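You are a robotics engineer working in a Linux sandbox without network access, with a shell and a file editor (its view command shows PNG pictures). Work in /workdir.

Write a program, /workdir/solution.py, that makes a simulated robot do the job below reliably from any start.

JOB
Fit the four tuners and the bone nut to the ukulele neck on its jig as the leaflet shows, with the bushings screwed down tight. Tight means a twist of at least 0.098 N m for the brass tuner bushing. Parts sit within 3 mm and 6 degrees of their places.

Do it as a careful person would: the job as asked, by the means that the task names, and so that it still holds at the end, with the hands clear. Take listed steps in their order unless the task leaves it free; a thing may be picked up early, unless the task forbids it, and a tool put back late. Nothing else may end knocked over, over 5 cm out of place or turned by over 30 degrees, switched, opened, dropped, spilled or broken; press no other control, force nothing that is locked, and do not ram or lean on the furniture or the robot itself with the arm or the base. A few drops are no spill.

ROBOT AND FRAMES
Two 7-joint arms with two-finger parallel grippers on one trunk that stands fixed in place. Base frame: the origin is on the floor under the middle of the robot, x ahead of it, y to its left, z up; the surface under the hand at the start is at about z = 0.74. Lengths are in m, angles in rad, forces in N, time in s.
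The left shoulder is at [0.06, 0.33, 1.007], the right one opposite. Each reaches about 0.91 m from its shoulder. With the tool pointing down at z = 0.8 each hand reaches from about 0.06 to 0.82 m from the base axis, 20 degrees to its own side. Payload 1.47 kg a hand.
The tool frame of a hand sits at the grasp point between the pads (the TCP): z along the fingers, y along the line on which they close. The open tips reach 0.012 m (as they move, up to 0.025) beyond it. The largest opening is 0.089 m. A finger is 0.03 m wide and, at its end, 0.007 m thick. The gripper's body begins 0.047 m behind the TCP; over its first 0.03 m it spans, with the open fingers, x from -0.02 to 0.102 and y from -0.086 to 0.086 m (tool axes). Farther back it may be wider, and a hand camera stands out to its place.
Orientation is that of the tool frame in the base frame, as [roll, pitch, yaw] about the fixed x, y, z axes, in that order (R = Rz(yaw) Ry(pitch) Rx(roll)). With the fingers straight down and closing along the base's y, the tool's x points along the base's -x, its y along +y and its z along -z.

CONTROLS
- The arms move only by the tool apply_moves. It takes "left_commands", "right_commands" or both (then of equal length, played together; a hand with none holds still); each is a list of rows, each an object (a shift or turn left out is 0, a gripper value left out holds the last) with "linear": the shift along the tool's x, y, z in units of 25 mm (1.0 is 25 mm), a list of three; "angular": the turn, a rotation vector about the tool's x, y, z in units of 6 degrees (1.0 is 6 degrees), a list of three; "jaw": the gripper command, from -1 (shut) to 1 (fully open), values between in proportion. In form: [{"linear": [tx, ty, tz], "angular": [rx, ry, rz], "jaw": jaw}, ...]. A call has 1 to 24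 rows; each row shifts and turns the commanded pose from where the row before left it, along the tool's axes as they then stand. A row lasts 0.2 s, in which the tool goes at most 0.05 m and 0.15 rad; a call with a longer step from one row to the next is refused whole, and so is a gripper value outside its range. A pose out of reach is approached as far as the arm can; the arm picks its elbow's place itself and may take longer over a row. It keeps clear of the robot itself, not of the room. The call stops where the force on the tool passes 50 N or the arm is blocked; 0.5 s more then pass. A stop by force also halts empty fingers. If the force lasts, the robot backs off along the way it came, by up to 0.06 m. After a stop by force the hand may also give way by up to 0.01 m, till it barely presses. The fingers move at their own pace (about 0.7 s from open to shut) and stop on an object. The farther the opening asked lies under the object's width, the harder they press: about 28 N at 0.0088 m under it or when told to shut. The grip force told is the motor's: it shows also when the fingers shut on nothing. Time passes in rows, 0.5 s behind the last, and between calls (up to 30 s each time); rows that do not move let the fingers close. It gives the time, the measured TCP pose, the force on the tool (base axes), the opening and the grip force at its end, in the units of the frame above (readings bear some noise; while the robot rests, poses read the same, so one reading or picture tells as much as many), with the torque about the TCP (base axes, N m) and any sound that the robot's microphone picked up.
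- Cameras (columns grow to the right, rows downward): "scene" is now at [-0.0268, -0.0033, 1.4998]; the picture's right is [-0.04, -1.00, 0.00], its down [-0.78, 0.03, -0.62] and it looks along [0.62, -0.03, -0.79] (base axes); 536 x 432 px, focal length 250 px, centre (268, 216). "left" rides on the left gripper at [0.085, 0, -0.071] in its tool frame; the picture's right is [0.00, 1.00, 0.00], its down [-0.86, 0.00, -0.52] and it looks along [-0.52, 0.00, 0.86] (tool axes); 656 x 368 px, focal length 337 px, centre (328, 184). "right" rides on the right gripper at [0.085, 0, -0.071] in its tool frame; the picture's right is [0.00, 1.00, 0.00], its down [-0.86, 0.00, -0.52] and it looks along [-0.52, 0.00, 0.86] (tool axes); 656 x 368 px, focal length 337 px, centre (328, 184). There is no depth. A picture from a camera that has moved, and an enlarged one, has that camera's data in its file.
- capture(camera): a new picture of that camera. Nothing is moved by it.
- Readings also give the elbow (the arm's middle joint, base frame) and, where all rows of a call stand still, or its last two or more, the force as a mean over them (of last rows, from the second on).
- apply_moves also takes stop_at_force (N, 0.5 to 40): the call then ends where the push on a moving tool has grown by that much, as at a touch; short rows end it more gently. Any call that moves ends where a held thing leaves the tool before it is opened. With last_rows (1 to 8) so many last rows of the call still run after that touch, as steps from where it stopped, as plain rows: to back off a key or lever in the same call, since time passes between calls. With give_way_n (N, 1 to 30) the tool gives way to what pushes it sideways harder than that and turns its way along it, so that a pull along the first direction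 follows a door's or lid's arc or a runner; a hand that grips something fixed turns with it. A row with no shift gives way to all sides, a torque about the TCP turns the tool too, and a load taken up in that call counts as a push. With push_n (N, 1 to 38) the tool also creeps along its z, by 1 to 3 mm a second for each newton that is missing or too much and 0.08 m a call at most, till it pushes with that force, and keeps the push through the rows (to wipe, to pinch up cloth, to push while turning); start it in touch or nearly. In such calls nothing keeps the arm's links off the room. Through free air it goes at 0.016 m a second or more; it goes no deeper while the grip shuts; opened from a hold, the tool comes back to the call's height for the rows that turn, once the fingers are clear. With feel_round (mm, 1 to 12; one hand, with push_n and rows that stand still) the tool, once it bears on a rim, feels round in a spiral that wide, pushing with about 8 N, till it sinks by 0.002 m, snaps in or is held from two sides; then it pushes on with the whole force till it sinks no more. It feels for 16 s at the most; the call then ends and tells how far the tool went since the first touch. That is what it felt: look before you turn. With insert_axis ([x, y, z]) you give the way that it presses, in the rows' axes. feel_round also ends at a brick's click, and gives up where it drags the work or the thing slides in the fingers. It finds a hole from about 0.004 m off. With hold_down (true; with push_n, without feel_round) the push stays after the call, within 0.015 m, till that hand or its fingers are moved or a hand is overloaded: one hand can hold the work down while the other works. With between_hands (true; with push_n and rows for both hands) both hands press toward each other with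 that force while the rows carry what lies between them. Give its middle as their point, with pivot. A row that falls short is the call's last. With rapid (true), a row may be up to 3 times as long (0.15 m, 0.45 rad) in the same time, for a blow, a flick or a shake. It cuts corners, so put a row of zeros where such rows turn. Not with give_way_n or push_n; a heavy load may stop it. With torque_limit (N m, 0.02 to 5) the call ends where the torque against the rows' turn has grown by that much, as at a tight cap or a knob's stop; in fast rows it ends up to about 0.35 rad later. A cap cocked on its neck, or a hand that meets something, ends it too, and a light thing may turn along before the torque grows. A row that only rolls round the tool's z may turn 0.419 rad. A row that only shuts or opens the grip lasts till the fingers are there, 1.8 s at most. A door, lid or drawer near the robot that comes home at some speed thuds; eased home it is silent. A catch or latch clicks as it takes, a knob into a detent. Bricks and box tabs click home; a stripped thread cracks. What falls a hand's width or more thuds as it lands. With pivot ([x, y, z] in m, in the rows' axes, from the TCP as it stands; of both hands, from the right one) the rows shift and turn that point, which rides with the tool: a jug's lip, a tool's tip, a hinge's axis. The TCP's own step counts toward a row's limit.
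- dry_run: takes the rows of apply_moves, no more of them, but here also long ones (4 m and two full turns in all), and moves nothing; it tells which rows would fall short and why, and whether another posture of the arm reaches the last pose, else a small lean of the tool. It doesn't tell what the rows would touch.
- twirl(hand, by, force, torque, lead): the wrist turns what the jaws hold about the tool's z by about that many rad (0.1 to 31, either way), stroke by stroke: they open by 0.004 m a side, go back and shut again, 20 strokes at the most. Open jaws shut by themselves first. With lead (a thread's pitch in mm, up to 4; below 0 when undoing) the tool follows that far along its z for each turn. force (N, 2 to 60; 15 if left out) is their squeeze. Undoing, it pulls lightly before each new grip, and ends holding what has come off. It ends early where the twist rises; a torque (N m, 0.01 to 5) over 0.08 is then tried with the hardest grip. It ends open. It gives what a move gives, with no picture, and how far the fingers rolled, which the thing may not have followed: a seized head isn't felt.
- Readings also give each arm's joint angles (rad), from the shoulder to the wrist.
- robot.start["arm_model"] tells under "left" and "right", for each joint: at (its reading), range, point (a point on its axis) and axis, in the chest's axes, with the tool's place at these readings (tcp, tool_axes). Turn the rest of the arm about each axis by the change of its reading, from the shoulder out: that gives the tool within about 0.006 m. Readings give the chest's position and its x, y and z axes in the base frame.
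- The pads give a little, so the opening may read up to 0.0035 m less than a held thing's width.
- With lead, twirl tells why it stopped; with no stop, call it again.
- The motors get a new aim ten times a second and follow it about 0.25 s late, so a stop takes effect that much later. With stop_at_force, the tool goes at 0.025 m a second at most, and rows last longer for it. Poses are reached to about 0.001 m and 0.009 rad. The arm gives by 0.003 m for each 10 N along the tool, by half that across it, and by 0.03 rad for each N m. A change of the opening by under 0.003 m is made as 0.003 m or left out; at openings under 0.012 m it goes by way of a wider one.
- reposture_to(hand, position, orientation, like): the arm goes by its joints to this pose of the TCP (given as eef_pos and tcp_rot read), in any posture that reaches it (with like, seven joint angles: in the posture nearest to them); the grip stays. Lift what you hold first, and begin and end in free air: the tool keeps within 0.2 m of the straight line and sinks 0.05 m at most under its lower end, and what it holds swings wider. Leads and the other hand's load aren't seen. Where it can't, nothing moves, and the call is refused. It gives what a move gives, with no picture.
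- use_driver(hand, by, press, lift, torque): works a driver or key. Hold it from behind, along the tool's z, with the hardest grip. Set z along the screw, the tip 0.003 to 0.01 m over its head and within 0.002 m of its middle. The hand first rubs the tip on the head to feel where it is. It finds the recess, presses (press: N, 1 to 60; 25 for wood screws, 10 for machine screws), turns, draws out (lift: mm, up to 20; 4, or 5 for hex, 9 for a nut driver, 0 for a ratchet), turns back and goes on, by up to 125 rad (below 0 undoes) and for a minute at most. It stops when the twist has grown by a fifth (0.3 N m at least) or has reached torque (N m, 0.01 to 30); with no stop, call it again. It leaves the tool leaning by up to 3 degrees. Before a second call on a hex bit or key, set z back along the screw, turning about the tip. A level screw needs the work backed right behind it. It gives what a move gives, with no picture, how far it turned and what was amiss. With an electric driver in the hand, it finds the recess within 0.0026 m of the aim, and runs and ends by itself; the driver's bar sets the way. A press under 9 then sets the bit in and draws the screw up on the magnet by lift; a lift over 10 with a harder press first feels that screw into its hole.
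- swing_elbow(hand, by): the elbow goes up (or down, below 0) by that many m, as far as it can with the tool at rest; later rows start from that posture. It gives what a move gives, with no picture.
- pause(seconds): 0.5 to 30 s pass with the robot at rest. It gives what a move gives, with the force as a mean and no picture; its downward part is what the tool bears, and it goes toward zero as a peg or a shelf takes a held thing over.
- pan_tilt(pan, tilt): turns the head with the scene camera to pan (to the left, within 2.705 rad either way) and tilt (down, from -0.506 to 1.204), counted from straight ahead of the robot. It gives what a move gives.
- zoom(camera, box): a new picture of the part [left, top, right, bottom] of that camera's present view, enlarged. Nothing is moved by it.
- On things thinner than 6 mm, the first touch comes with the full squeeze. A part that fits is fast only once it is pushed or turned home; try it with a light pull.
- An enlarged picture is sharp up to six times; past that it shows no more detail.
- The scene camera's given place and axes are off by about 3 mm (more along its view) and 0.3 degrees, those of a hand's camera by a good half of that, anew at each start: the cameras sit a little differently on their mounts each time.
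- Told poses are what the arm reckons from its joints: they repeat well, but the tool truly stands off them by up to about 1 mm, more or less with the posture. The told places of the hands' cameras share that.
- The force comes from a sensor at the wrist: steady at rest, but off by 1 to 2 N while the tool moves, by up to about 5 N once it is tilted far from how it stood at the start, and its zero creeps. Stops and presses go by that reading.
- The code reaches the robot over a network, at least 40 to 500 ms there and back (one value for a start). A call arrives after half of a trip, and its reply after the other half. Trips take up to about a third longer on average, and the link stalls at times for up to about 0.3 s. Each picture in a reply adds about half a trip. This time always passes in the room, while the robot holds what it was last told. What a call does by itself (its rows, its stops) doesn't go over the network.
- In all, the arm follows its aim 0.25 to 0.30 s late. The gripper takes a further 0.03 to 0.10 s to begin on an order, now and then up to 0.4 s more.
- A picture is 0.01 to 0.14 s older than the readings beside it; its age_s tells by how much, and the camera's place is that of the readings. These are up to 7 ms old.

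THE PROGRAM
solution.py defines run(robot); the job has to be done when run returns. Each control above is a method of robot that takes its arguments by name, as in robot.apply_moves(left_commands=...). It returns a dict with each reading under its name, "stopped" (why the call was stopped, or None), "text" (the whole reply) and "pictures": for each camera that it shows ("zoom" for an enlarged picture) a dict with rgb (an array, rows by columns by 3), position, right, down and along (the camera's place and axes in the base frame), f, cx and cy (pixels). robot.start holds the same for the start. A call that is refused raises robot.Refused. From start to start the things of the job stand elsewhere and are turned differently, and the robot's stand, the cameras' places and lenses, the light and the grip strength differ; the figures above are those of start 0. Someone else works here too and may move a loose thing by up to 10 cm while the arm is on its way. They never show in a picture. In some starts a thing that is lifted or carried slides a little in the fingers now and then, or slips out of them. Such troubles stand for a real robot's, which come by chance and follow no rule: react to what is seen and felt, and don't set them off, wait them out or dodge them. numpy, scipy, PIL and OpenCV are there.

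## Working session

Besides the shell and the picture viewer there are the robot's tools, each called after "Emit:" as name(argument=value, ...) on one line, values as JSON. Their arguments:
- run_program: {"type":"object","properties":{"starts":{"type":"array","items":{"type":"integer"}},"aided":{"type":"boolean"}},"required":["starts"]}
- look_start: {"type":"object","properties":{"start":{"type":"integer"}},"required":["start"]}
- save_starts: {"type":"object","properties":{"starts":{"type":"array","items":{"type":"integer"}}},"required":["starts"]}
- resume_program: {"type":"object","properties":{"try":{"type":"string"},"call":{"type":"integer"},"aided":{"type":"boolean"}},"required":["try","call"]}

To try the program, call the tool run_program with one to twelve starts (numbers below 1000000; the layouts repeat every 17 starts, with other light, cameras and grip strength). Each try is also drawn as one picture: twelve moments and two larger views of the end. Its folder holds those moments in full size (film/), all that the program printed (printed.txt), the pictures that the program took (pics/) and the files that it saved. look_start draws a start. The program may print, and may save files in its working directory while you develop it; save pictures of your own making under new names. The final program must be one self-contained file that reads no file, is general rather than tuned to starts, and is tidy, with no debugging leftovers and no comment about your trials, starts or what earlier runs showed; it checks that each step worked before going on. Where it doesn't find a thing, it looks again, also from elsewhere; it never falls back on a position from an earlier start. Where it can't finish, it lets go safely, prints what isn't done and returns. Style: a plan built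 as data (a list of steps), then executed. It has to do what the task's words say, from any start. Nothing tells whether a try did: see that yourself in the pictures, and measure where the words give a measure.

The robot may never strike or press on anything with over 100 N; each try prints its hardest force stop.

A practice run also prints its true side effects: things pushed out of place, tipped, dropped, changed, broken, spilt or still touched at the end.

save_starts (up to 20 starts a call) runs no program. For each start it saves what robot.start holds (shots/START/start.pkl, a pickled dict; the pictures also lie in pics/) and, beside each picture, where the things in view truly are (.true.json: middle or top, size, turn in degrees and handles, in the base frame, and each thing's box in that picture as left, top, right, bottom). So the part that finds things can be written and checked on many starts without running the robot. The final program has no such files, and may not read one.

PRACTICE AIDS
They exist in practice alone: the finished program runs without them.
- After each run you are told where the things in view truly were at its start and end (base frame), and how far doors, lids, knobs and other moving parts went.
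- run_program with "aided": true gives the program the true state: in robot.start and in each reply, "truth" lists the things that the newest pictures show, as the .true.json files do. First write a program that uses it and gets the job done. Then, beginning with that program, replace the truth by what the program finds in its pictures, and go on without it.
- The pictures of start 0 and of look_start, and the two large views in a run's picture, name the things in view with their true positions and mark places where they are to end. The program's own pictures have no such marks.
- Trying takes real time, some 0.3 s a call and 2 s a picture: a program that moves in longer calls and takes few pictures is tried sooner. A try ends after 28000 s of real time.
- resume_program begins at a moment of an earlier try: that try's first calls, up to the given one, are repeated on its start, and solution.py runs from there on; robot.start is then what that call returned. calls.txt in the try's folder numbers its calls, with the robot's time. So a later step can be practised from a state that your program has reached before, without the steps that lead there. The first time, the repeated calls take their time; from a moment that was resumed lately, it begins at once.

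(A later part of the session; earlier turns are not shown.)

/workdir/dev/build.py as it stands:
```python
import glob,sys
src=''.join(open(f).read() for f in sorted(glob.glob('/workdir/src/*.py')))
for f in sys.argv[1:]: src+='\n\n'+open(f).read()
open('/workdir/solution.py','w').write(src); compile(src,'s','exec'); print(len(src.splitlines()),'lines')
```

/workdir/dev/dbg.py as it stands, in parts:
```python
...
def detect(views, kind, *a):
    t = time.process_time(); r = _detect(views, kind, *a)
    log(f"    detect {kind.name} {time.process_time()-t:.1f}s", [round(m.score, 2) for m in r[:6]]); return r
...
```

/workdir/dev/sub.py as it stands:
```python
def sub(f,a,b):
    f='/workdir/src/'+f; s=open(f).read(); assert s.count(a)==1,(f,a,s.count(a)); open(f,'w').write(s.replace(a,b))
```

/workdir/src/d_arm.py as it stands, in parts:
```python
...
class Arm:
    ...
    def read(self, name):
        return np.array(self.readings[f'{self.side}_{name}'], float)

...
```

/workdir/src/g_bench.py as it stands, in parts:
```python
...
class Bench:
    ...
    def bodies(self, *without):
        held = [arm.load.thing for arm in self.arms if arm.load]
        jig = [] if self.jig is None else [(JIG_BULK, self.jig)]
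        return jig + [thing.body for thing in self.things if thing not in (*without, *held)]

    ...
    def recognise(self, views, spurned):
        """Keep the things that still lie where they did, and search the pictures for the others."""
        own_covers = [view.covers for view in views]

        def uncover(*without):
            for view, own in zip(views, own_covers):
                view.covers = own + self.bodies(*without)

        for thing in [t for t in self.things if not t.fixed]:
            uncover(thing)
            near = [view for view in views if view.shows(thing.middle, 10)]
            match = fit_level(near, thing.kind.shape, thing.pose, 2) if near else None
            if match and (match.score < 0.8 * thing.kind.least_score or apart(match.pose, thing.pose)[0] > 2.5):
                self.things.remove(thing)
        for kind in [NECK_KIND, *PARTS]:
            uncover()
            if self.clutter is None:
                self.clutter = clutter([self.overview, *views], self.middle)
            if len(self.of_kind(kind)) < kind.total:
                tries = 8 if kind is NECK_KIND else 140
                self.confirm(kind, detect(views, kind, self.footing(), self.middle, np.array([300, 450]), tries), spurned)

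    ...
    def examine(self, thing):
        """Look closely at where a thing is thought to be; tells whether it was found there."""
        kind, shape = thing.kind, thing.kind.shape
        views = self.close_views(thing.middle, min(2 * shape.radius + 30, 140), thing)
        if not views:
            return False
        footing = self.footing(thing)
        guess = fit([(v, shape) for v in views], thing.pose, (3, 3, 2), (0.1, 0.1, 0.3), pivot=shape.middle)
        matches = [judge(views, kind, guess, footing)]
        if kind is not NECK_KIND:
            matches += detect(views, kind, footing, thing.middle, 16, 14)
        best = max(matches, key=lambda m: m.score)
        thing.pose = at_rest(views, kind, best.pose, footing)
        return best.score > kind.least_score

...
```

Emit:
run_program(starts=[34,36,38,39,41,43,44,46,47,45])

```text
start 34: the program ran to its end; ended at 247 s after 112 calls; force stops 0; side effects: none; picture: runs/016_start34/film.png
truly, at the start (base frame, m): ukulele tuner middle [0.436, 0.072, 0.76], turned 18.0 degrees; ukulele tuner middle [0.587, 0.069, 0.778], turned 81.0 degrees; ukulele tuner middle [0.558, -0.076, 0.778], turned -180.0 degrees; ukulele tuner middle [0.722, -0.051, 0.75], turned -62.0 degrees; ukulele neck middle [0.495, 0.013, 0.777], turned -90.0 degrees; white bone nut middle [0.701, -0.213, 0.745], turned 14.0 degrees; brass tuner bushing middle [0.592, 0.165, 0.764], turned -118.0 degrees; brass tuner bushing middle [0.614, 0.028, 0.764], turned 83.0 degrees; brass tuner bushing middle [0.674, 0.093, 0.764], turned -149.0 degrees; brass tuner bushing middle [0.594, -0.12, 0.764], turned 82.0 degrees; brass baseplate middle [0.5, -0.302, 0.747], turned -90.0 degrees; wound coil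 middle [0.585, -0.292, 0.746], turned -90.0 degrees; polishing cloth middle [0.544, 0.33, 0.76], its own corners [[0.553, 0.29, 0.741], [0.618, 0.35, 0.741], [0.565, 0.271, 0.765], [0.422, 0.364, 0.741]], 22% lying open; tuner jig board middle [0.575, 0.012, 0.755], turned -90.0 degrees; wound coil middle [0.643, -0.292, 0.746], turned -90.0 degrees; cream pickup cover middle [0.72, -0.297, 0.752], turned -90.0 degrees
truly, at the end (base frame, m): ukulele tuner middle [0.436, 0.072, 0.76], turned 18.0 degrees; ukulele tuner middle [0.587, 0.069, 0.778], turned 81.0 degrees; ukulele tuner middle [0.558, -0.076, 0.778], turned -180.0 degrees; ukulele tuner middle [0.722, -0.051, 0.75], turned -62.0 degrees; ukulele neck middle [0.495, 0.013, 0.777], turned -90.0 degrees; white bone nut middle [0.701, -0.213, 0.745], turned 14.0 degrees; brass tuner bushing middle [0.592, 0.165, 0.764], turned -118.0 degrees; brass tuner bushing middle [0.614, 0.028, 0.764], turned 83.0 degrees; brass tuner bushing middle [0.674, 0.093, 0.764], turned -149.0 degrees; brass tuner bushing middle [0.594, -0.12, 0.764], turned 82.0 degrees; brass baseplate middle [0.5, -0.302, 0.747], turned -90.0 degrees; polishing cloth middle [0.544, 0.33, 0.76], its own corners [[0.553, 0.29, 0.741], [0.618, 0.35, 0.741], [0.565, 0.271, 0.765], [0.422, 0.364, 0.741]], 22% lying open; black tone knob middle [0.538, 0.572, 0.756], turned -90.0 degrees; wound coil middle [0.585, -0.292, 0.746], turned -90.0 degrees; knurled cap nut middle [0.6, 0.57, 0.754], turned -90.0 degrees; ceramic bar magnet middle [0.6, -0.627, 0.744], turned -90.0 degrees
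clear the neck's place on the jig: no hand can get at the bushing
clear the neck's place on the jig: no hand can get at the bushing
clear the neck's place on the jig: no hand can get at the bushing
clear the neck's place on the jig: no hand can get at the bushing
clear the neck's place on the jig: no hand can get at the bushing
clear the neck's place on the jig: no hand can get at the bushing
Not done: clear the neck's place on the jig; stand tuner 1 in its pocket; stand tuner 2 in its pocket; stand tuner 3 in its pocket; stand tuner 4 in its pocket; lay the neck over the posts; put bushing 1 on its post; screw bushing 1 tight; put bushing 2 on its post; screw bushing 2 tight; put bushing 3 on its post; screw bushing 3 tight; put bushing 4 on its post; screw bushing 4 tight; stand the nut in its slot; look the work over

start 36: the program ran to its end; ended at 344 s after 157 calls; force stops 0; side effects: none; picture: runs/016_start36/film.png
truly, at the start (base frame, m): ukulele tuner middle [0.558, 0.074, 0.778], turned -180.0 degrees; ukulele tuner middle [0.403, 0.004, 0.76], turned 76.0 degrees; ukulele tuner middle [0.573, -0.086, 0.778], turned -145.0 degrees; ukulele tuner middle [0.606, 0.077, 0.778], turned -16.0 degrees; ukulele neck middle [0.495, 0.013, 0.777], turned -90.0 degrees; white bone nut middle [0.698, 0.073, 0.745], turned -166.0 degrees; brass tuner bushing middle [0.63, -0.108, 0.764], turned 28.0 degrees; brass tuner bushing middle [0.61, -0.03, 0.764], turned 58.0 degrees; brass tuner bushing middle [0.673, -0.123, 0.764], turned -7.0 degrees; brass tuner bushing middle [0.596, -0.179, 0.764], turned 105.0 degrees; brass baseplate middle [0.5, -0.302, 0.747], turned -90.0 degrees; wound coil middle [0.585, -0.292, 0.746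], turned -90.0 degrees; polishing cloth middle [0.544, 0.33, 0.76], its own corners [[0.553, 0.29, 0.741], [0.618, 0.35, 0.741], [0.565, 0.271, 0.765], [0.422, 0.364, 0.741]], 22% lying open; wound coil middle [0.643, -0.292, 0.746], turned -90.0 degrees; tuner jig board middle [0.575, 0.012, 0.755], turned -90.0 degrees; cream pickup cover middle [0.72, -0.297, 0.752], turned -90.0 degrees
truly, at the end (base frame, m): ukulele tuner middle [0.385, 0.122, 0.76], turned 180.0 degrees; ukulele tuner middle [0.403, 0.004, 0.76], turned 76.0 degrees; ukulele tuner middle [0.573, -0.086, 0.778], turned -145.0 degrees; ukulele tuner middle [0.371, 0.062, 0.76], turned 75.0 degrees; ukulele neck middle [0.495, 0.013, 0.777], turned -90.0 degrees; white bone nut middle [0.698, 0.073, 0.745], turned -166.0 degrees; brass tuner bushing middle [0.63, -0.108, 0.764], turned 28.0 degrees; brass tuner bushing middle [0.61, -0.03, 0.764], turned 58.0 degrees; brass tuner bushing middle [0.673, -0.123, 0.764], turned -7.0 degrees; brass tuner bushing middle [0.596, -0.179, 0.764], turned 105.0 degrees; brass baseplate middle [0.5, -0.302, 0.747], turned -90.0 degrees; polishing cloth middle [0.544, 0.33, 0.76], its own corners [[0.553, 0.29, 0.741], [0.618, 0.35, 0.741], [0.565, 0.271, 0.765], [0.422, 0.364, 0.741]], 22% lying open; black tone knob middle [0.538, 0.572, 0.756], turned -90.0 degrees; wound coil middle [0.585, -0.292, 0.746], turned -90.0 degrees; knurled cap nut middle [0.6, 0.57, 0.754], turned -90.0 degrees; ceramic bar magnet middle [0.6, -0.627, 0.744], turned -90.0 degrees
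clear the neck's place on the jig: no hand can get at the bushing
clear the neck's place on the jig: no hand can get at the bushing
clear the neck's place on the jig: no hand can get at the bushing
clear the neck's place on the jig: no hand can get at the bushing
clear the neck's place on the jig: no hand can get at the bushing
clear the neck's place on the jig: no hand can get at the bushing
Not done: clear the neck's place on the jig; stand tuner 1 in its pocket; stand tuner 2 in its pocket; stand tuner 3 in its pocket; stand tuner 4 in its pocket; lay the neck over the posts; put bushing 1 on its post; screw bushing 1 tight; put bushing 2 on its post; screw bushing 2 tight; put bushing 3 on its post; screw bushing 3 tight; put bushing 4 on its post; screw bushing 4 tight; stand the nut in its slot; look the work over

start 38: the program ran to its end; ended at 314 s after 141 calls; force stops 0; side effects: none; picture: runs/016_start38/film.png
truly, at the start (base frame, m): ukulele tuner middle [0.658, 0.074, 0.778], turned -180.0 degrees; ukulele tuner middle [0.658, -0.001, 0.778], turned -180.0 degrees; ukulele tuner middle [0.507, 0.009, 0.76], turned 122.0 degrees; ukulele tuner middle [0.721, 0.04, 0.778], turned -89.0 degrees; ukulele neck middle [0.595, 0.013, 0.777], turned -90.0 degrees; white bone nut middle [0.701, 0.001, 0.763], turned -60.0 degrees; brass tuner bushing middle [0.701, -0.106, 0.764], turned 103.0 degrees; brass tuner bushing middle [0.728, -0.051, 0.764], turned -174.0 degrees; brass tuner bushing middle [0.616, -0.211, 0.747], turned -54.0 degrees; brass baseplate middle [0.6, -0.302, 0.747], turned -90.0 degrees; wound coil middle [0.685, -0.292, 0.746], turned -90.0 degrees; tuner jig board middle [0.675, 0.012, 0.755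], turned -90.0 degrees
truly, at the end (base frame, m): ukulele tuner middle [0.47, 0.063, 0.76], turned 136.0 degrees; ukulele tuner middle [0.658, -0.001, 0.778], turned -180.0 degrees; ukulele tuner middle [0.507, 0.009, 0.76], turned 122.0 degrees; ukulele tuner middle [0.721, 0.04, 0.778], turned -89.0 degrees; ukulele neck middle [0.595, 0.013, 0.777], turned -90.0 degrees; white bone nut middle [0.701, 0.001, 0.763], turned -60.0 degrees; brass tuner bushing middle [0.728, -0.051, 0.764], turned -174.0 degrees; brass tuner bushing middle [0.616, -0.211, 0.747], turned -54.0 degrees; brass baseplate middle [0.6, -0.302, 0.747], turned -90.0 degrees; polishing cloth middle [0.644, 0.33, 0.76], its own corners [[0.653, 0.29, 0.741], [0.718, 0.35, 0.741], [0.665, 0.271, 0.765], [0.522, 0.364, 0.741]], 22% lying open; black tone knob middle [0.638, 0.572, 0.756], turned -90.0 degrees
clear the neck's place on the jig: no hand can get at the bushing
clear the neck's place on the jig: no hand can get at the bushing
clear the neck's place on the jig: no hand can get at the bushing
clear the neck's place on the jig: no hand can get at the bushing
clear the neck's place on the jig: no hand can get at the bushing
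clear the neck's place on the jig: no hand can get at the bushing
Not done: clear the neck's place on the jig; stand tuner 1 in its pocket; stand tuner 2 in its pocket; stand tuner 3 in its pocket; stand tuner 4 in its pocket; lay the neck over the posts; put bushing 1 on its post; screw bushing 1 tight; put bushing 2 on its post; screw bushing 2 tight; put bushing 3 on its post; screw bushing 3 tight; put bushing 4 on its post; screw bushing 4 tight; stand the nut in its slot; look the work over

start 39: the program ran to its end; ended at 282 s after 134 calls; force stops 0; side effects: none; picture: runs/016_start39/film.png
truly, at the start (base frame, m): ukulele tuner middle [0.632, 0.076, 0.778], turned 139.0 degrees; ukulele tuner middle [0.465, -0.041, 0.76], turned -141.0 degrees; ukulele tuner middle [0.609, -0.06, 0.778], turned -136.0 degrees; ukulele tuner middle [0.672, -0.022, 0.778], turned -150.0 degrees; ukulele neck middle [0.545, 0.013, 0.777], turned -90.0 degrees; white bone nut middle [0.707, -0.205, 0.758], turned -168.0 degrees; brass tuner bushing middle [0.651, 0.165, 0.764], turned 13.0 degrees; brass tuner bushing middle [0.699, -0.07, 0.764], turned 28.0 degrees; brass tuner bushing middle [0.722, -0.142, 0.764], turned 163.0 degrees; brass tuner bushing middle [0.638, -0.205, 0.747], turned -178.0 degrees; polishing cloth middle [0.594, 0.33, 0.76], its own corners [[0.603, 0.29, 0.741], [0.668, 0.35, 0.741], [0.615, 0.271, 0.765], [0.472, 0.364, 0.741]], 22% lying open; tuner jig board middle [0.625, 0.012, 0.755], turned -90.0 degrees; wax tin middle [0.79, 0.293, 0.76], turned -90.0 degrees; white spray cap middle [0.79, 0.378, 0.759], turned -90.0 degrees; brass baseplate middle [0.55, -0.302, 0.747], turned -90.0 degrees; black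 tone knob middle [0.588, 0.572, 0.756], turned -90.0 degrees
truly, at the end (base frame, m): ukulele tuner middle [0.436, 0.062, 0.76], turned 75.0 degrees; ukulele tuner middle [0.465, -0.041, 0.76], turned -141.0 degrees; ukulele tuner middle [0.609, -0.06, 0.778], turned -136.0 degrees; ukulele tuner middle [0.672, -0.022, 0.778], turned -150.0 degrees; ukulele neck middle [0.545, 0.013, 0.777], turned -90.0 degrees; brass tuner bushing middle [0.651, 0.165, 0.764], turned 13.0 degrees; brass tuner bushing middle [0.699, -0.07, 0.764], turned 28.0 degrees; brass tuner bushing middle [0.722, -0.142, 0.764], turned 163.0 degrees; brass baseplate middle [0.55, -0.302, 0.747], turned -90.0 degrees; polishing cloth middle [0.594, 0.33, 0.76], its own corners [[0.603, 0.29, 0.741], [0.668, 0.35, 0.741], [0.615, 0.271, 0.765], [0.472, 0.364, 0.741]], 22% lying open; black tone knob middle [0.588, 0.572, 0.756], turned -90.0 degrees; wound coil middle [0.635, -0.292, 0.746], turned -90.0 degrees; knurled cap nut middle [0.65, 0.57, 0.754], turned -90.0 degrees
clear the neck's place on the jig: no hand can get at the bushing
clear the neck's place on the jig: no hand can get at the bushing
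clear the neck's place on the jig: no hand can get at the bushing
clear the neck's place on the jig: no hand can get at the bushing
clear the neck's place on the jig: no hand can get at the bushing
clear the neck's place on the jig: no hand can get at the bushing
Not done: clear the neck's place on the jig; stand tuner 1 in its pocket; stand tuner 2 in its pocket; stand tuner 3 in its pocket; stand tuner 4 in its pocket; lay the neck over the posts; put bushing 1 on its post; screw bushing 1 tight; put bushing 2 on its post; screw bushing 2 tight; put bushing 3 on its post; screw bushing 3 tight; put bushing 4 on its post; screw bushing 4 tight; stand the nut in its slot; look the work over

start 41: the program ran to its end; ended at 251 s after 112 calls; force stops 0; side effects: none; picture: runs/016_start41/film.png
truly, at the start (base frame, m): ukulele tuner middle [0.401, -0.067, 0.76], turned 16.0 degrees; ukulele tuner middle [0.4, -0.144, 0.76], turned 144.0 degrees; ukulele tuner middle [0.558, -0.176, 0.778], turned -180.0 degrees; ukulele tuner middle [0.557, -0.345, 0.762], turned -5.0 degrees; ukulele neck middle [0.495, -0.087, 0.777], turned -90.0 degrees; white bone nut middle [0.647, -0.313, 0.755], turned -165.0 degrees; brass tuner bushing middle [0.602, -0.077, 0.764], turned 148.0 degrees; brass tuner bushing middle [0.563, -0.24, 0.764], turned 7.0 degrees; brass tuner bushing middle [0.613, -0.018, 0.764], turned -45.0 degrees; brass tuner bushing middle [0.636, -0.271, 0.764], turned 1.0 degrees; polishing cloth middle [0.544, 0.23, 0.76], its own corners [[0.553, 0.19, 0.741], [0.618, 0.25, 0.741], [0.565, 0.171, 0.765], [0.422, 0.264, 0.741]], 22% lying open; brass baseplate middle [0.5, -0.402, 0.747], turned -90.0 degrees; wound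 coil middle [0.585, -0.392, 0.746], turned -90.0 degrees; tuner jig board middle [0.575, -0.088, 0.755], turned -90.0 degrees; wound coil middle [0.643, -0.392, 0.746], turned -90.0 degrees; wax tin middle [0.74, 0.193, 0.76], turned -90.0 degrees
truly, at the end (base frame, m): ukulele tuner middle [0.401, -0.067, 0.76], turned 16.0 degrees; ukulele tuner middle [0.4, -0.144, 0.76], turned 144.0 degrees; ukulele tuner middle [0.558, -0.176, 0.778], turned -180.0 degrees; ukulele tuner middle [0.557, -0.345, 0.762], turned -5.0 degrees; ukulele neck middle [0.495, -0.087, 0.777], turned -90.0 degrees; white bone nut middle [0.647, -0.313, 0.755], turned -165.0 degrees; brass tuner bushing middle [0.602, -0.077, 0.764], turned 148.0 degrees; brass tuner bushing middle [0.613, -0.018, 0.764], turned -45.0 degrees; brass tuner bushing middle [0.636, -0.271, 0.764], turned 1.0 degrees; brass baseplate middle [0.5, -0.402, 0.747], turned -90.0 degrees; black tone knob middle [0.538, 0.472, 0.756], turned -90.0 degrees; wound coil middle [0.585, -0.392, 0.746], turned -90.0 degrees; polishing cloth middle [0.544, 0.23, 0.76], its own corners [[0.553, 0.19, 0.741], [0.618, 0.25, 0.741], [0.565, 0.171, 0.765], [0.422, 0.264, 0.741]], 22% lying open; wound coil middle [0.643, -0.392, 0.746], turned -90.0 degrees; small parts board middle [0.66, 0.53, 0.75], turned -90.0 degrees
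clear the neck's place on the jig: no hand can get at the bushing
clear the neck's place on the jig: no hand can get at the bushing
clear the neck's place on the jig: no hand can get at the bushing
clear the neck's place on the jig: no hand can get at the bushing
clear the neck's place on the jig: no hand can get at the bushing
clear the neck's place on the jig: no hand can get at the bushing
Not done: clear the neck's place on the jig; stand tuner 1 in its pocket; stand tuner 2 in its pocket; stand tuner 3 in its pocket; stand tuner 4 in its pocket; lay the neck over the posts; put bushing 1 on its post; screw bushing 1 tight; put bushing 2 on its post; screw bushing 2 tight; put bushing 3 on its post; screw bushing 3 tight; put bushing 4 on its post; screw bushing 4 tight; stand the nut in its slot; look the work over

start 43: the program ran to its end; ended at 383 s after 169 calls; force stops 0; side effects: none; picture: runs/016_start43/film.png
truly, at the start (base frame, m): ukulele tuner middle [0.558, 0.174, 0.778], turned -180.0 degrees; ukulele tuner middle [0.558, 0.099, 0.778], turned -180.0 degrees; ukulele tuner middle [0.558, 0.024, 0.778], turned -180.0 degrees; ukulele tuner middle [0.656, 0.011, 0.778], turned 106.0 degrees; ukulele neck middle [0.495, 0.113, 0.777], turned -90.0 degrees; white bone nut middle [0.634, -0.088, 0.763], turned -110.0 degrees; brass tuner bushing middle [0.697, 0.109, 0.746], turned 95.0 degrees; brass tuner bushing middle [0.656, 0.256, 0.764], turned 139.0 degrees; brass tuner bushing middle [0.695, -0.1, 0.746], turned 79.0 degrees; brass tuner bushing middle [0.603, 0.166, 0.764], turned 98.0 degrees; brass baseplate middle [0.5, -0.202, 0.747], turned -90.0 degrees; wound coil middle [0.585, -0.192, 0.746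], turned -90.0 degrees; wound coil middle [0.643, -0.192, 0.746], turned -90.0 degrees; tuner jig board middle [0.575, 0.112, 0.755], turned -90.0 degrees; polishing cloth middle [0.544, 0.43, 0.76], its own corners [[0.553, 0.39, 0.741], [0.618, 0.45, 0.741], [0.565, 0.371, 0.765], [0.422, 0.464, 0.741]], 22% lying open; cream pickup cover middle [0.72, -0.197, 0.752], turned -90.0 degrees
truly, at the end (base frame, m): ukulele tuner middle [0.384, 0.162, 0.76], turned 104.0 degrees; ukulele tuner middle [0.558, 0.099, 0.778], turned -180.0 degrees; ukulele tuner middle [0.558, 0.024, 0.778], turned -180.0 degrees; ukulele tuner middle [0.656, 0.011, 0.778], turned 106.0 degrees; ukulele neck middle [0.495, 0.113, 0.777], turned -90.0 degrees; white bone nut middle [0.634, -0.088, 0.763], turned -110.0 degrees; brass tuner bushing middle [0.697, 0.109, 0.746], turned 95.0 degrees; brass tuner bushing middle [0.656, 0.256, 0.764], turned 139.0 degrees; brass tuner bushing middle [0.695, -0.1, 0.746], turned 79.0 degrees; brass tuner bushing middle [0.603, 0.166, 0.764], turned 98.0 degrees; polishing cloth middle [0.544, 0.43, 0.76], its own corners [[0.553, 0.39, 0.741], [0.618, 0.45, 0.741], [0.565, 0.371, 0.765], [0.422, 0.464, 0.741]], 22% lying open; brass baseplate middle [0.5, -0.202, 0.747], turned -90.0 degrees; ceramic bar magnet middle [0.6, -0.527, 0.744], turned -90.0 degrees; maple spacer middle [0.65, -0.527, 0.744], turned -90.0 degrees; wound coil middle [0.585, -0.192, 0.746], turned -90.0 degrees
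clear the neck's place on the jig: the tuner slipped out of the fingers
clear the neck's place on the jig: the tuner is no longer where it was
clear the neck's place on the jig: no hand can get at the bushing
clear the neck's place on the jig: no hand can get at the bushing
clear the neck's place on the jig: no hand can get at the bushing
clear the neck's place on the jig: no hand can get at the bushing
Not done: clear the neck's place on the jig; stand tuner 1 in its pocket; stand tuner 2 in its pocket; stand tuner 3 in its pocket; stand tuner 4 in its pocket; lay the neck over the posts; put bushing 1 on its post; screw bushing 1 tight; put bushing 2 on its post; screw bushing 2 tight; put bushing 3 on its post; screw bushing 3 tight; put bushing 4 on its post; screw bushing 4 tight; stand the nut in its slot; look the work over

start 44: the program ran to its end; ended at 272 s after 122 calls; force stops 0; side effects: none; picture: runs/016_start44/film.png
truly, at the start (base frame, m): ukulele tuner middle [0.477, -0.054, 0.76], turned 70.0 degrees; ukulele tuner middle [0.626, -0.122, 0.778], turned -151.0 degrees; ukulele tuner middle [0.482, 0.026, 0.76], turned -22.0 degrees; ukulele tuner middle [0.675, -0.12, 0.778], turned -167.0 degrees; ukulele neck middle [0.545, -0.037, 0.777], turned -90.0 degrees; white bone nut middle [0.579, -0.26, 0.755], turned 166.0 degrees; brass tuner bushing middle [0.734, 0.088, 0.764], turned 118.0 degrees; brass tuner bushing middle [0.701, -0.029, 0.764], turned -7.0 degrees; brass tuner bushing middle [0.712, 0.022, 0.764], turned 128.0 degrees; brass tuner bushing middle [0.677, -0.064, 0.764], turned 113.0 degrees; brass baseplate middle [0.55, -0.352, 0.747], turned -90.0 degrees; polishing cloth middle [0.594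, 0.28, 0.76], its own corners [[0.603, 0.24, 0.741], [0.668, 0.3, 0.741], [0.615, 0.221, 0.765], [0.472, 0.314, 0.741]], 22% lying open; tuner jig board middle [0.625, -0.038, 0.755], turned -90.0 degrees; wound coil middle [0.635, -0.342, 0.746], turned -90.0 degrees; wound coil middle [0.693, -0.342, 0.746], turned -90.0 degrees
truly, at the end (base frame, m): ukulele tuner middle [0.477, -0.054, 0.76], turned 70.0 degrees; ukulele tuner middle [0.626, -0.122, 0.778], turned -151.0 degrees; ukulele tuner middle [0.482, 0.026, 0.76], turned -22.0 degrees; ukulele tuner middle [0.675, -0.12, 0.778], turned -167.0 degrees; ukulele neck middle [0.545, -0.037, 0.777], turned -90.0 degrees; white bone nut middle [0.579, -0.26, 0.755], turned 166.0 degrees; brass tuner bushing middle [0.734, 0.088, 0.764], turned 118.0 degrees; brass tuner bushing middle [0.712, 0.022, 0.764], turned 128.0 degrees; brass baseplate middle [0.55, -0.352, 0.747], turned -90.0 degrees; black tone knob middle [0.588, 0.522, 0.756], turned -90.0 degrees; polishing cloth middle [0.594, 0.28, 0.76], its own corners [[0.603, 0.24, 0.741], [0.668, 0.3, 0.741], [0.615, 0.221, 0.765], [0.472, 0.314, 0.741]], 22% lying open; wound coil middle [0.635, -0.342, 0.746], turned -90.0 degrees; knurled cap nut middle [0.65, 0.52, 0.754], turned -90.0 degrees
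clear the neck's place on the jig: no hand can get at the bushing
clear the neck's place on the jig: no hand can get at the bushing
clear the neck's place on the jig: no hand can get at the bushing
clear the neck's place on the jig: no hand can get at the bushing
clear the neck's place on the jig: no hand can get at the bushing
clear the neck's place on the jig: no hand can get at the bushing
Not done: clear the neck's place on the jig; stand tuner 1 in its pocket; stand tuner 2 in its pocket; stand tuner 3 in its pocket; stand tuner 4 in its pocket; lay the neck over the posts; put bushing 1 on its post; screw bushing 1 tight; put bushing 2 on its post; screw bushing 2 tight; put bushing 3 on its post; screw bushing 3 tight; put bushing 4 on its post; screw bushing 4 tight; stand the nut in its slot; look the work over

start 46: the program ran to its end; ended at 274 s after 114 calls; force stops 0; side effects: none; picture: runs/016_start46/film.png
truly, at the start (base frame, m): ukulele tuner middle [0.634, 0.108, 0.778], turned 90.0 degrees; ukulele tuner middle [0.608, 0.048, 0.778], turned -180.0 degrees; ukulele tuner middle [0.473, 0.079, 0.76], turned -137.0 degrees; ukulele tuner middle [0.773, 0.025, 0.75], turned -87.0 degrees; ukulele neck middle [0.545, 0.062, 0.777], turned -90.0 degrees; white bone nut middle [0.661, 0.06, 0.763], turned -53.0 degrees; brass tuner bushing middle [0.603, 0.189, 0.764], turned 139.0 degrees; brass tuner bushing middle [0.724, 0.169, 0.764], turned -50.0 degrees; brass tuner bushing middle [0.704, 0.085, 0.764], turned -132.0 degrees; brass tuner bushing middle [0.755, 0.122, 0.746], turned -120.0 degrees; polishing cloth middle [0.594, 0.38, 0.76], its own corners [[0.603, 0.34, 0.741], [0.668, 0.4, 0.741], [0.616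, 0.321, 0.765], [0.472, 0.414, 0.741]], 22% lying open; brass baseplate middle [0.55, -0.252, 0.747], turned -90.0 degrees; wax tin middle [0.79, 0.342, 0.76], turned -90.0 degrees; white spray cap middle [0.79, 0.427, 0.759], turned -90.0 degrees; wound coil middle [0.635, -0.243, 0.746], turned -90.0 degrees; black tone knob middle [0.588, 0.622, 0.756], turned -90.0 degrees
truly, at the end (base frame, m): ukulele tuner middle [0.634, 0.108, 0.778], turned 90.0 degrees; ukulele tuner middle [0.608, 0.048, 0.778], turned -180.0 degrees; ukulele tuner middle [0.473, 0.079, 0.76], turned -137.0 degrees; ukulele tuner middle [0.773, 0.025, 0.75], turned -87.0 degrees; ukulele neck middle [0.545, 0.062, 0.777], turned -90.0 degrees; white bone nut middle [0.661, 0.06, 0.763], turned -53.0 degrees; brass tuner bushing middle [0.603, 0.189, 0.764], turned 139.0 degrees; brass tuner bushing middle [0.724, 0.169, 0.764], turned -50.0 degrees; brass tuner bushing middle [0.704, 0.085, 0.764], turned -132.0 degrees; brass tuner bushing middle [0.755, 0.122, 0.746], turned -120.0 degrees; polishing cloth middle [0.594, 0.38, 0.76], its own corners [[0.603, 0.34, 0.741], [0.668, 0.4, 0.741], [0.616, 0.321, 0.765], [0.472, 0.414, 0.741]], 22% lying open; brass baseplate middle [0.55, -0.252, 0.747], turned -90.0 degrees; black tone knob middle [0.588, 0.622, 0.756], turned -90.0 degrees; ceramic bar magnet middle [0.65, -0.577, 0.744], turned -90.0 degrees
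clear the neck's place on the jig: no hand can get at the bushing
clear the neck's place on the jig: no hand can get at the bushing
clear the neck's place on the jig: no hand can get at the bushing
clear the neck's place on the jig: no hand can get at the bushing
clear the neck's place on the jig: no hand can get at the bushing
clear the neck's place on the jig: no hand can get at the bushing
Not done: clear the neck's place on the jig; stand tuner 1 in its pocket; stand tuner 2 in its pocket; stand tuner 3 in its pocket; stand tuner 4 in its pocket; lay the neck over the posts; put bushing 1 on its post; screw bushing 1 tight; put bushing 2 on its post; screw bushing 2 tight; put bushing 3 on its post; screw bushing 3 tight; put bushing 4 on its post; screw bushing 4 tight; stand the nut in its slot; look the work over

start 47: the program ran to its end; ended at 237 s after 112 calls; force stops 0; side effects: none; picture: runs/016_start47/film.png
truly, at the start (base frame, m): ukulele tuner middle [0.427, -0.062, 0.76], turned -127.0 degrees; ukulele tuner middle [0.558, -0.001, 0.778], turned -180.0 degrees; ukulele tuner middle [0.587, -0.064, 0.778], turned -108.0 degrees; ukulele tuner middle [0.597, -0.225, 0.75], turned -169.0 degrees; ukulele neck middle [0.495, 0.013, 0.777], turned -90.0 degrees; white bone nut middle [0.702, -0.177, 0.743], turned 10.0 degrees; brass tuner bushing middle [0.623, 0.072, 0.764], turned -144.0 degrees; brass tuner bushing middle [0.706, -0.087, 0.746], turned -151.0 degrees; brass tuner bushing middle [0.634, -0.07, 0.764], turned 7.0 degrees; brass tuner bushing middle [0.638, -0.013, 0.764], turned 159.0 degrees; tuner jig board middle [0.575, 0.012, 0.755], turned -90.0 degrees; brass baseplate middle [0.5, -0.302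, 0.747], turned -90.0 degrees; polishing cloth middle [0.544, 0.33, 0.76], its own corners [[0.553, 0.29, 0.741], [0.618, 0.35, 0.741], [0.565, 0.271, 0.765], [0.422, 0.364, 0.741]], 22% lying open; wound coil middle [0.585, -0.292, 0.746], turned -90.0 degrees; wound coil middle [0.643, -0.292, 0.746], turned -90.0 degrees; cream pickup cover middle [0.72, -0.297, 0.752], turned -90.0 degrees
truly, at the end (base frame, m): ukulele tuner middle [0.427, -0.062, 0.76], turned -127.0 degrees; ukulele tuner middle [0.558, -0.001, 0.778], turned -180.0 degrees; ukulele tuner middle [0.587, -0.064, 0.778], turned -108.0 degrees; ukulele tuner middle [0.597, -0.225, 0.75], turned -169.0 degrees; ukulele neck middle [0.495, 0.013, 0.777], turned -90.0 degrees; white bone nut middle [0.702, -0.177, 0.743], turned 10.0 degrees; brass tuner bushing middle [0.623, 0.072, 0.764], turned -144.0 degrees; brass tuner bushing middle [0.634, -0.07, 0.764], turned 7.0 degrees; brass tuner bushing middle [0.638, -0.013, 0.764], turned 159.0 degrees; brass baseplate middle [0.5, -0.302, 0.747], turned -90.0 degrees; polishing cloth middle [0.544, 0.33, 0.76], its own corners [[0.553, 0.29, 0.741], [0.618, 0.35, 0.741], [0.565, 0.271, 0.765], [0.422, 0.364, 0.741]], 22% lying open; black tone knob middle [0.538, 0.572, 0.756], turned -90.0 degrees; wound coil middle [0.585, -0.292, 0.746], turned -90.0 degrees; ceramic bar magnet middle [0.6, -0.627, 0.744], turned -90.0 degrees; wound coil middle [0.643, -0.292, 0.746], turned -90.0 degrees; knurled cap nut middle [0.66, 0.57, 0.754], turned -90.0 degrees
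clear the neck's place on the jig: no hand can get at the bushing
clear the neck's place on the jig: no hand can get at the bushing
clear the neck's place on the jig: no hand can get at the bushing
clear the neck's place on the jig: no hand can get at the bushing
clear the neck's place on the jig: no hand can get at the bushing
clear the neck's place on the jig: no hand can get at the bushing
Not done: clear the neck's place on the jig; stand tuner 1 in its pocket; stand tuner 2 in its pocket; stand tuner 3 in its pocket; stand tuner 4 in its pocket; lay the neck over the posts; put bushing 1 on its post; screw bushing 1 tight; put bushing 2 on its post; screw bushing 2 tight; put bushing 3 on its post; screw bushing 3 tight; put bushing 4 on its post; screw bushing 4 tight; stand the nut in its slot; look the work over

start 45: the program ran to its end; ended at 297 s after 144 calls; force stops 0; side effects: none; picture: runs/016_start45/film.png
truly, at the start (base frame, m): ukulele tuner middle [0.473, -0.043, 0.76], turned 64.0 degrees; ukulele tuner middle [0.603, -0.138, 0.778], turned 10.0 degrees; ukulele tuner middle [0.62, 0.044, 0.778], turned -45.0 degrees; ukulele tuner middle [0.691, -0.115, 0.778], turned 77.0 degrees; ukulele neck middle [0.545, -0.037, 0.777], turned -90.0 degrees; white bone nut middle [0.734, -0.018, 0.763], turned -34.0 degrees; brass tuner bushing middle [0.719, 0.058, 0.764], turned -74.0 degrees; brass tuner bushing middle [0.665, -0.034, 0.764], turned 142.0 degrees; brass tuner bushing middle [0.685, 0.009, 0.764], turned 75.0 degrees; brass tuner bushing middle [0.724, -0.24, 0.764], turned -83.0 degrees; brass baseplate middle [0.55, -0.352, 0.747], turned -90.0 degrees; wound coil middle [0.635, -0.342, 0.746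], turned -90.0 degrees; tuner jig board middle [0.625, -0.038, 0.755], turned -90.0 degrees; wound coil middle [0.693, -0.342, 0.746], turned -90.0 degrees; polishing cloth middle [0.594, 0.28, 0.76], its own corners [[0.603, 0.24, 0.741], [0.668, 0.3, 0.741], [0.615, 0.221, 0.765], [0.472, 0.314, 0.741]], 22% lying open
truly, at the end (base frame, m): ukulele tuner middle [0.473, -0.043, 0.76], turned 64.0 degrees; ukulele tuner middle [0.603, -0.138, 0.778], turned 10.0 degrees; ukulele tuner middle [0.421, 0.014, 0.76], turned -144.0 degrees; ukulele tuner middle [0.691, -0.115, 0.778], turned 77.0 degrees; ukulele neck middle [0.545, -0.037, 0.777], turned -90.0 degrees; white bone nut middle [0.734, -0.018, 0.763], turned -34.0 degrees; brass tuner bushing middle [0.719, 0.058, 0.764], turned -74.0 degrees; brass tuner bushing middle [0.665, -0.034, 0.764], turned 142.0 degrees; brass tuner bushing middle [0.685, 0.009, 0.764], turned 75.0 degrees; brass tuner bushing middle [0.724, -0.24, 0.764], turned -83.0 degrees; brass baseplate middle [0.55, -0.352, 0.747], turned -90.0 degrees; black tone knob middle [0.588, 0.522, 0.756], turned -90.0 degrees; polishing cloth middle [0.594, 0.28, 0.76], its own corners [[0.603, 0.24, 0.741], [0.668, 0.3, 0.741], [0.615, 0.221, 0.765], [0.472, 0.314, 0.741]], 22% lying open; wound coil middle [0.635, -0.342, 0.746], turned -90.0 degrees; knurled cap nut middle [0.65, 0.52, 0.754], turned -90.0 degrees
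clear the neck's place on the jig: no hand can get at the bushing
clear the neck's place on the jig: no hand can get at the bushing
clear the neck's place on the jig: no hand can get at the bushing
clear the neck's place on the jig: no hand can get at the bushing
clear the neck's place on the jig: no hand can get at the bushing
clear the neck's place on the jig: no hand can get at the bushing
Not done: clear the neck's place on the jig; stand tuner 1 in its pocket; stand tuner 2 in its pocket; stand tuner 3 in its pocket; stand tuner 4 in its pocket; lay the neck over the posts; put bushing 1 on its post; screw bushing 1 tight; put bushing 2 on its post; screw bushing 2 tight; put bushing 3 on its post; screw bushing 3 tight; put bushing 4 on its post; screw bushing 4 tight; stand the nut in its slot; look the work over
```

```bash
cd /workdir; python3 - <<'E'
exec(open('/workdir/dev/sub.py').read())
sub('g_bench.py',"""            if self.clutter is None:
""","""            if self.clutter is None:
                self.overview.covers = self.bodies()
""")
E
for s in 34 36 38 39 41 43 44 46 47 45; do echo "== $s"; grep "STEP\|examine [tbn]\|TROUB" runs/016_start$s/log.txt | grep -v "no hand\|let go" | awk '/examine/{printf "%s:%s ", $2, (/True/?"+":"-"$3$4$5); next} /STEP clear/{if(!c++)print "\n"$0; next} /TROUB/{print}' | cut -c1-420; done; grep "fit examine\|detect" runs/016_start43/log.txt | cut -c1-110 | head -30
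```

```text
== 34
neck:+ tuner:+ tuner:+ tuner:+ tuner:+ bushing:+ bushing:+ bushing:+ bushing:+ nut:+ 
STEP clear the neck's place on the jig (real 596s, clock 225.7)
== 36
neck:+ tuner:+ tuner:+ tuner:+ tuner:+ bushing:+ bushing:+ bushing:+ bushing:+ nut:+ 
STEP clear the neck's place on the jig (real 611s, clock 239.4)
tuner:+ tuner:+ 
== 38
neck:+ tuner:+ tuner:+ tuner:+ tuner:+ bushing:+ bushing:+ bushing:+ bushing:+ nut:+ 
STEP clear the neck's place on the jig (real 600s, clock 245.5)
tuner:+ 
== 39
neck:+ tuner:+ tuner:+ tuner:+ tuner:+ bushing:+ bushing:+ bushing:+ bushing:+ nut:+ 
STEP clear the neck's place on the jig (real 578s, clock 217.6)
tuner:+ 
== 41
neck:+ tuner:+ tuner:+ tuner:+ tuner:+ bushing:+ bushing:+ bushing:+ bushing:+ nut:+ 
STEP clear the neck's place on the jig (real 601s, clock 229.5)
== 43
neck:+ tuner:+ tuner:+ tuner:+ tuner:+ bushing:+ bushing:+ bushing:+ bushing:+ nut:+ 
STEP clear the neck's place on the jig (real 582s, clock 242.2)
  TROUBLE Trouble('the tuner slipped out of the fingers')
tuner:-[558.173.778.]   TROUBLE Trouble('the tuner is no longer where it was')
tuner:+ 
== 44
neck:+ tuner:+ tuner:+ tuner:+ tuner:+ bushing:+ bushing:+ bushing:+ bushing:+ nut:-[538.-329. nut:+ 
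STEP clear the neck's place on the jig (real 615s, clock 251.2)
== 46
neck:+ tuner:+ tuner:+ tuner:+ tuner:+ bushing:+ bushing:+ bushing:+ bushing:+ nut:+ 
STEP clear the neck's place on the jig (real 608s, clock 251.9)
== 47
neck:+ tuner:+ tuner:+ tuner:+ tuner:+ bushing:+ bushing:+ bushing:+ bushing:+ nut:+ 
STEP clear the neck's place on the jig (real 576s, clock 213.0)
== 45
neck:+ tuner:+ tuner:+ tuner:+ tuner:-[497.-54.760.] tuner:-[591.-152. tuner:+ bushing:+ bushing:+ bushing:+ bushing:+ nut:+ 
STEP clear the neck's place on the jig (real 621s, clock 234.9)
tuner:+ 
    detect pocket plate 3.0s [0.58, 0.15, 0.15, 0.13, 0.13, 0.11]
    detect neck 5.1s [0.62, 0.2, 0.15, 0.15, 0.13, 0.09]
    fit examine p021,p022 0.69 n1025 d[-0.2,0.1,-0.9,-0.1,-0.1,0.2] -> [494.8 247.  767.1] yaw 0 tilt 0
    detect tuner 20.0s [0.5, 0.48, 0.45, 0.34, 0.32, 0.25]
    fit examine p023,p024 0.53 n641 d[-0.2,-0.4,-1.3,0.3,-0.5,0.5] -> [558.   37.2 757.1] yaw -180 tilt 0
    detect tuner 1.1s [0.5, 0.2, 0.2, 0.14, 0.13, 0.11]
    fit examine p025,p026 0.52 n640 d[-0.4,-0.1,-0.7,-0.2,0.5,-0.2] -> [558.1 187.3 757.4] yaw 180 tilt 1
    detect tuner 1.3s [0.46, 0.21, 0.2, 0.19, 0.15, 0.14]
    fit examine p027,p028 0.54 n717 d[-0.4,-0.4,-0.1,0.0,-0.5,0.5] -> [558.2 112.3 758. ] yaw 180 tilt 0
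    detect tuner 1.5s [0.5, 0.2, 0.2, 0.18, 0.16, 0.14]
    fit examine p029,p030 0.57 n630 d[0.5,-0.3,-2.0,-0.4,-0.2,-0.1] -> [668.7  13.9 756.3] yaw 106 tilt 0
    detect tuner 1.7s [0.51, 0.22, 0.21, 0.14, 0.13, 0.13]
    detect bushing 28.7s [0.69, 0.6, 0.55, 0.45, 0.44, 0.43]
    fit examine p031,p032 0.87 n513 d[0.2,-0.2,-0.5,-0.9,-1.3,-0.8] -> [602.8 166.2 757.3] yaw 8 tilt 2
    detect bushing 1.6s [0.83, 0.04, 0.03, 0.03, 0.03, 0.03]
    fit examine p033,p034 0.81 n514 d[0.1,-0.5,-0.1,-2.1,-1.3,1.1] -> [696.7 108.4 739.5] yaw 6 tilt 2
    detect bushing 1.6s [0.75, 0.09, 0.08, 0.08, 0.07, 0.07]
    fit examine p035,p036 0.82 n512 d[0.6,-0.6,-1.0,-2.9,1.4,-1.2] -> [695.3 -99.9 739.5] yaw 49 tilt 2
    detect bushing 1.8s [0.75, 0.08, 0.06, 0.06, 0.06, 0.06]
    fit examine p037,p038 0.86 n488 d[-0.2,-0.3,-1.3,-1.4,-0.3,-0.7] -> [655.6 255.6 756.8] yaw -12 tilt 3
    detect bushing 1.9s [0.81, 0.31, 0.29, 0.29, 0.11, 0.09]
    detect nut 24.4s [0.61, 0.58, 0.53, 0.47, 0.43, 0.43]
    fit examine p039,p040 0.69 n300 d[-0.9,-2.6,-2.2,-12.8,4.3,-0.4] -> [633.4 -88.3 757.6] yaw 159 tilt 1
    detect nut 1.5s [0.55, 0.3, 0.29, 0.25, 0.22, 0.2]
    fit examine p043,p044 0.03 n644 d[1.9,-0.6,-0.7,-0.2,-5.9,-1.8] -> [555.8 186.9 757. ] yaw 178 tilt 6
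    detect tuner 1.8s [0.04, 0.03, 0.03, 0.03, 0.03, 0.03]
    detect tuner 27.5s [0.57, 0.33, 0.32, 0.32, 0.29, 0.28]
    fit examine p057,p058 0.59 n706 d[-0.5,-0.7,-1.0,-0.5,0.3,-0.2] -> [397.1 165.6 739.5] yaw 104 tilt 0
    detect tuner 1.6s [0.56, 0.22, 0.2, 0.18, 0.15, 0.15]
```

```bash
cd /workdir; grep -n "TROUBLE" runs/016_start43/log.txt | head -2; awk '/STEP clear/{f=1} f' runs/016_start43/log.txt | head -24 | cut -c1-220; grep -B3 "examine tuner.*False" runs/016_start45/log.txt | cut -c1-150
```

```text
185:  TROUBLE Trouble('the tuner slipped out of the fingers')
204:  TROUBLE Trouble('the tuner is no longer where it was')
STEP clear the neck's place on the jig (real 582s, clock 242.2)
  take tuner [558.  187.2 757.7] yaw -180 tilt 0 by left cost 1.0 w 5.8 o 14 lean 0 off 0 bite 10.7 then [ 0.   43.68]
      #117 l apply  at [557.7 186.8 861.3] yaw -135 lean 0 e [-0.3 -0.4 -0.4] w 53.5 F [-0.3 -0.1  0. ] 
      #118 l pause  at [557.6 186.8 861.5] yaw -135 lean 0 e [-0.4 -0.4 -0.2] w 53.5 F [-0.2 -0.1  0. ] 
      pic p041
    fit take p041 0.52 n349 d[0.2,0.9,-0.0,0.0,0.0,-0.2] -> [557.7 186.2 757.7] yaw 180 tilt 0
      #120 l apply  at [557.3 186.1 851.8] yaw -135 lean 0 e [-0.4 -0.1  0.1] w 13.7 F [-0.3 -0.2  0.1] 
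      #121 l apply  at [557.7 186.4 826.9] yaw -135 lean 0 e [-0.   0.2  0.2] w 13.7 F [-0.3  0.   0.1] 
      #122 l pause  at [557.7 186.5 826.9] yaw -135 lean 0 e [-0.   0.3  0.2] w 13.7 F [-0.2  0.   0.1] 
   !#123 l apply {'stop_at_force': 6} at [557.5 186.  801.5] yaw -135 lean 0 e [-0.2 -0.2 -0.2] w 13.7 F [-0.1 -0.3  0.2] 
      #124 l pause  at [557.6 186.  801.9] yaw -135 lean 0 e [-0.1 -0.2  0.2] w 13.7 F [-0.2 -0.2  0.1] 
      #125 l apply  at [557.5 186.  801.7] yaw -135 lean 0 e [-0.2 -0.2  0. ] w 5.6 F [-0.2 -0.1  0. ] 
      #126 l apply  at [557.2 186.4 826.6] yaw -135 lean 0 e [-0.5  0.2 -0.1] w 5.6 F [-0.1  0.  -0.4] 
   !#127 l apply  at [398.  165.  811.9] yaw 150 lean 0 e [ 0.3 -0.5 18.2] w 0.0 F [-0.1  0.   0.4] stopped in row 16 (left hand): the held thing left the tool; the commanded pose is now the measured one
  TROUBLE Trouble('the tuner slipped out of the fingers')
STEP let go (real 638s, clock 271.8)
STEP clear the neck's place on the jig (real 638s, clock 271.8)
  take tuner [557.7 186.2 757.7] yaw 180 tilt 0 by left cost 1.0 w 5.8 o 14 lean 0 off -0 bite 10.7 then [ 0.   43.68]
      #128 l apply  at [398.1 165.4 837.6] yaw 150 lean 0 e [0.1 0.4 0.5] w 0.0 F [0.  0.  0.1] 
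      #129 l apply  at [558.7 186.4 861.6] yaw 150 lean 0 e [ 1.   0.2 -0.1] w 54.0 F [-0.4  0.   0.3] 
      #130 l pause  at [558.2 186.3 861.5] yaw 150 lean 0 e [ 0.5  0.1 -0.2] w 54.0 F [-0.4 -0.1  0.3] 
      pic p042
    fit take p042 0.04 n353 d[0.4,0.2,0.0,-0.0,-0.0,0.5] -> [557.3 186.1 757.7] yaw -180 tilt 0
      #132 l apply  at [590.  197.1 911.1] yaw 132 lean 14 e [0.3 0.3 0.8] w 88.8 F [-0.2  0.   0. ] 
    fit examine p029,p030 0.52 n598 d[0.7,-0.0,0.0,-0.4,-0.0,-1.3] -> [484.7 -48.5 740.1] yaw -118 tilt 0
    detect tuner 2.3s [0.27, 0.2, 0.17, 0.15, 0.15, 0.08]
    fit at_rest p029,p030 0.52 n639 d[-0.0,-0.1,0.0,-0.0,0.0,0.0] -> [484.6 -48.4 739.7] yaw -116 tilt 0
  examine tuner [497. -54. 760.] -> False [496.9 -54.4 759.9] yaw -116 tilt 0
--
    fit examine p031,p032 0.30 n519 d[0.6,0.1,-0.3,-0.4,-1.7,3.1] -> [ 604.4 -150.3  758.2] yaw 98 tilt 2
    detect tuner 1.6s [0.22, 0.22, 0.12, 0.12, 0.11, 0.11]
    fit at_rest p031,p032 0.24 n659 d[-0.0,0.2,0.0,-0.0,0.0,-0.4] -> [ 606.4 -152.   765.9] yaw 8 tilt 0
  examine tuner [ 591. -152.  779.] -> False [ 604.5 -138.5  786.1] yaw 8 tilt 0
```

```bash
cd /workdir; python3 - <<'E'
exec(open('/workdir/dev/sub.py').read())
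sub('g_bench.py',"detect(views, kind, footing, thing.middle, 16, 14)","detect(views, kind, footing, thing.middle, 10 + 0.6 * shape.radius, 16)")
E
python3 dev/build.py dev/dbg.py
```

```text
1827 lines
```

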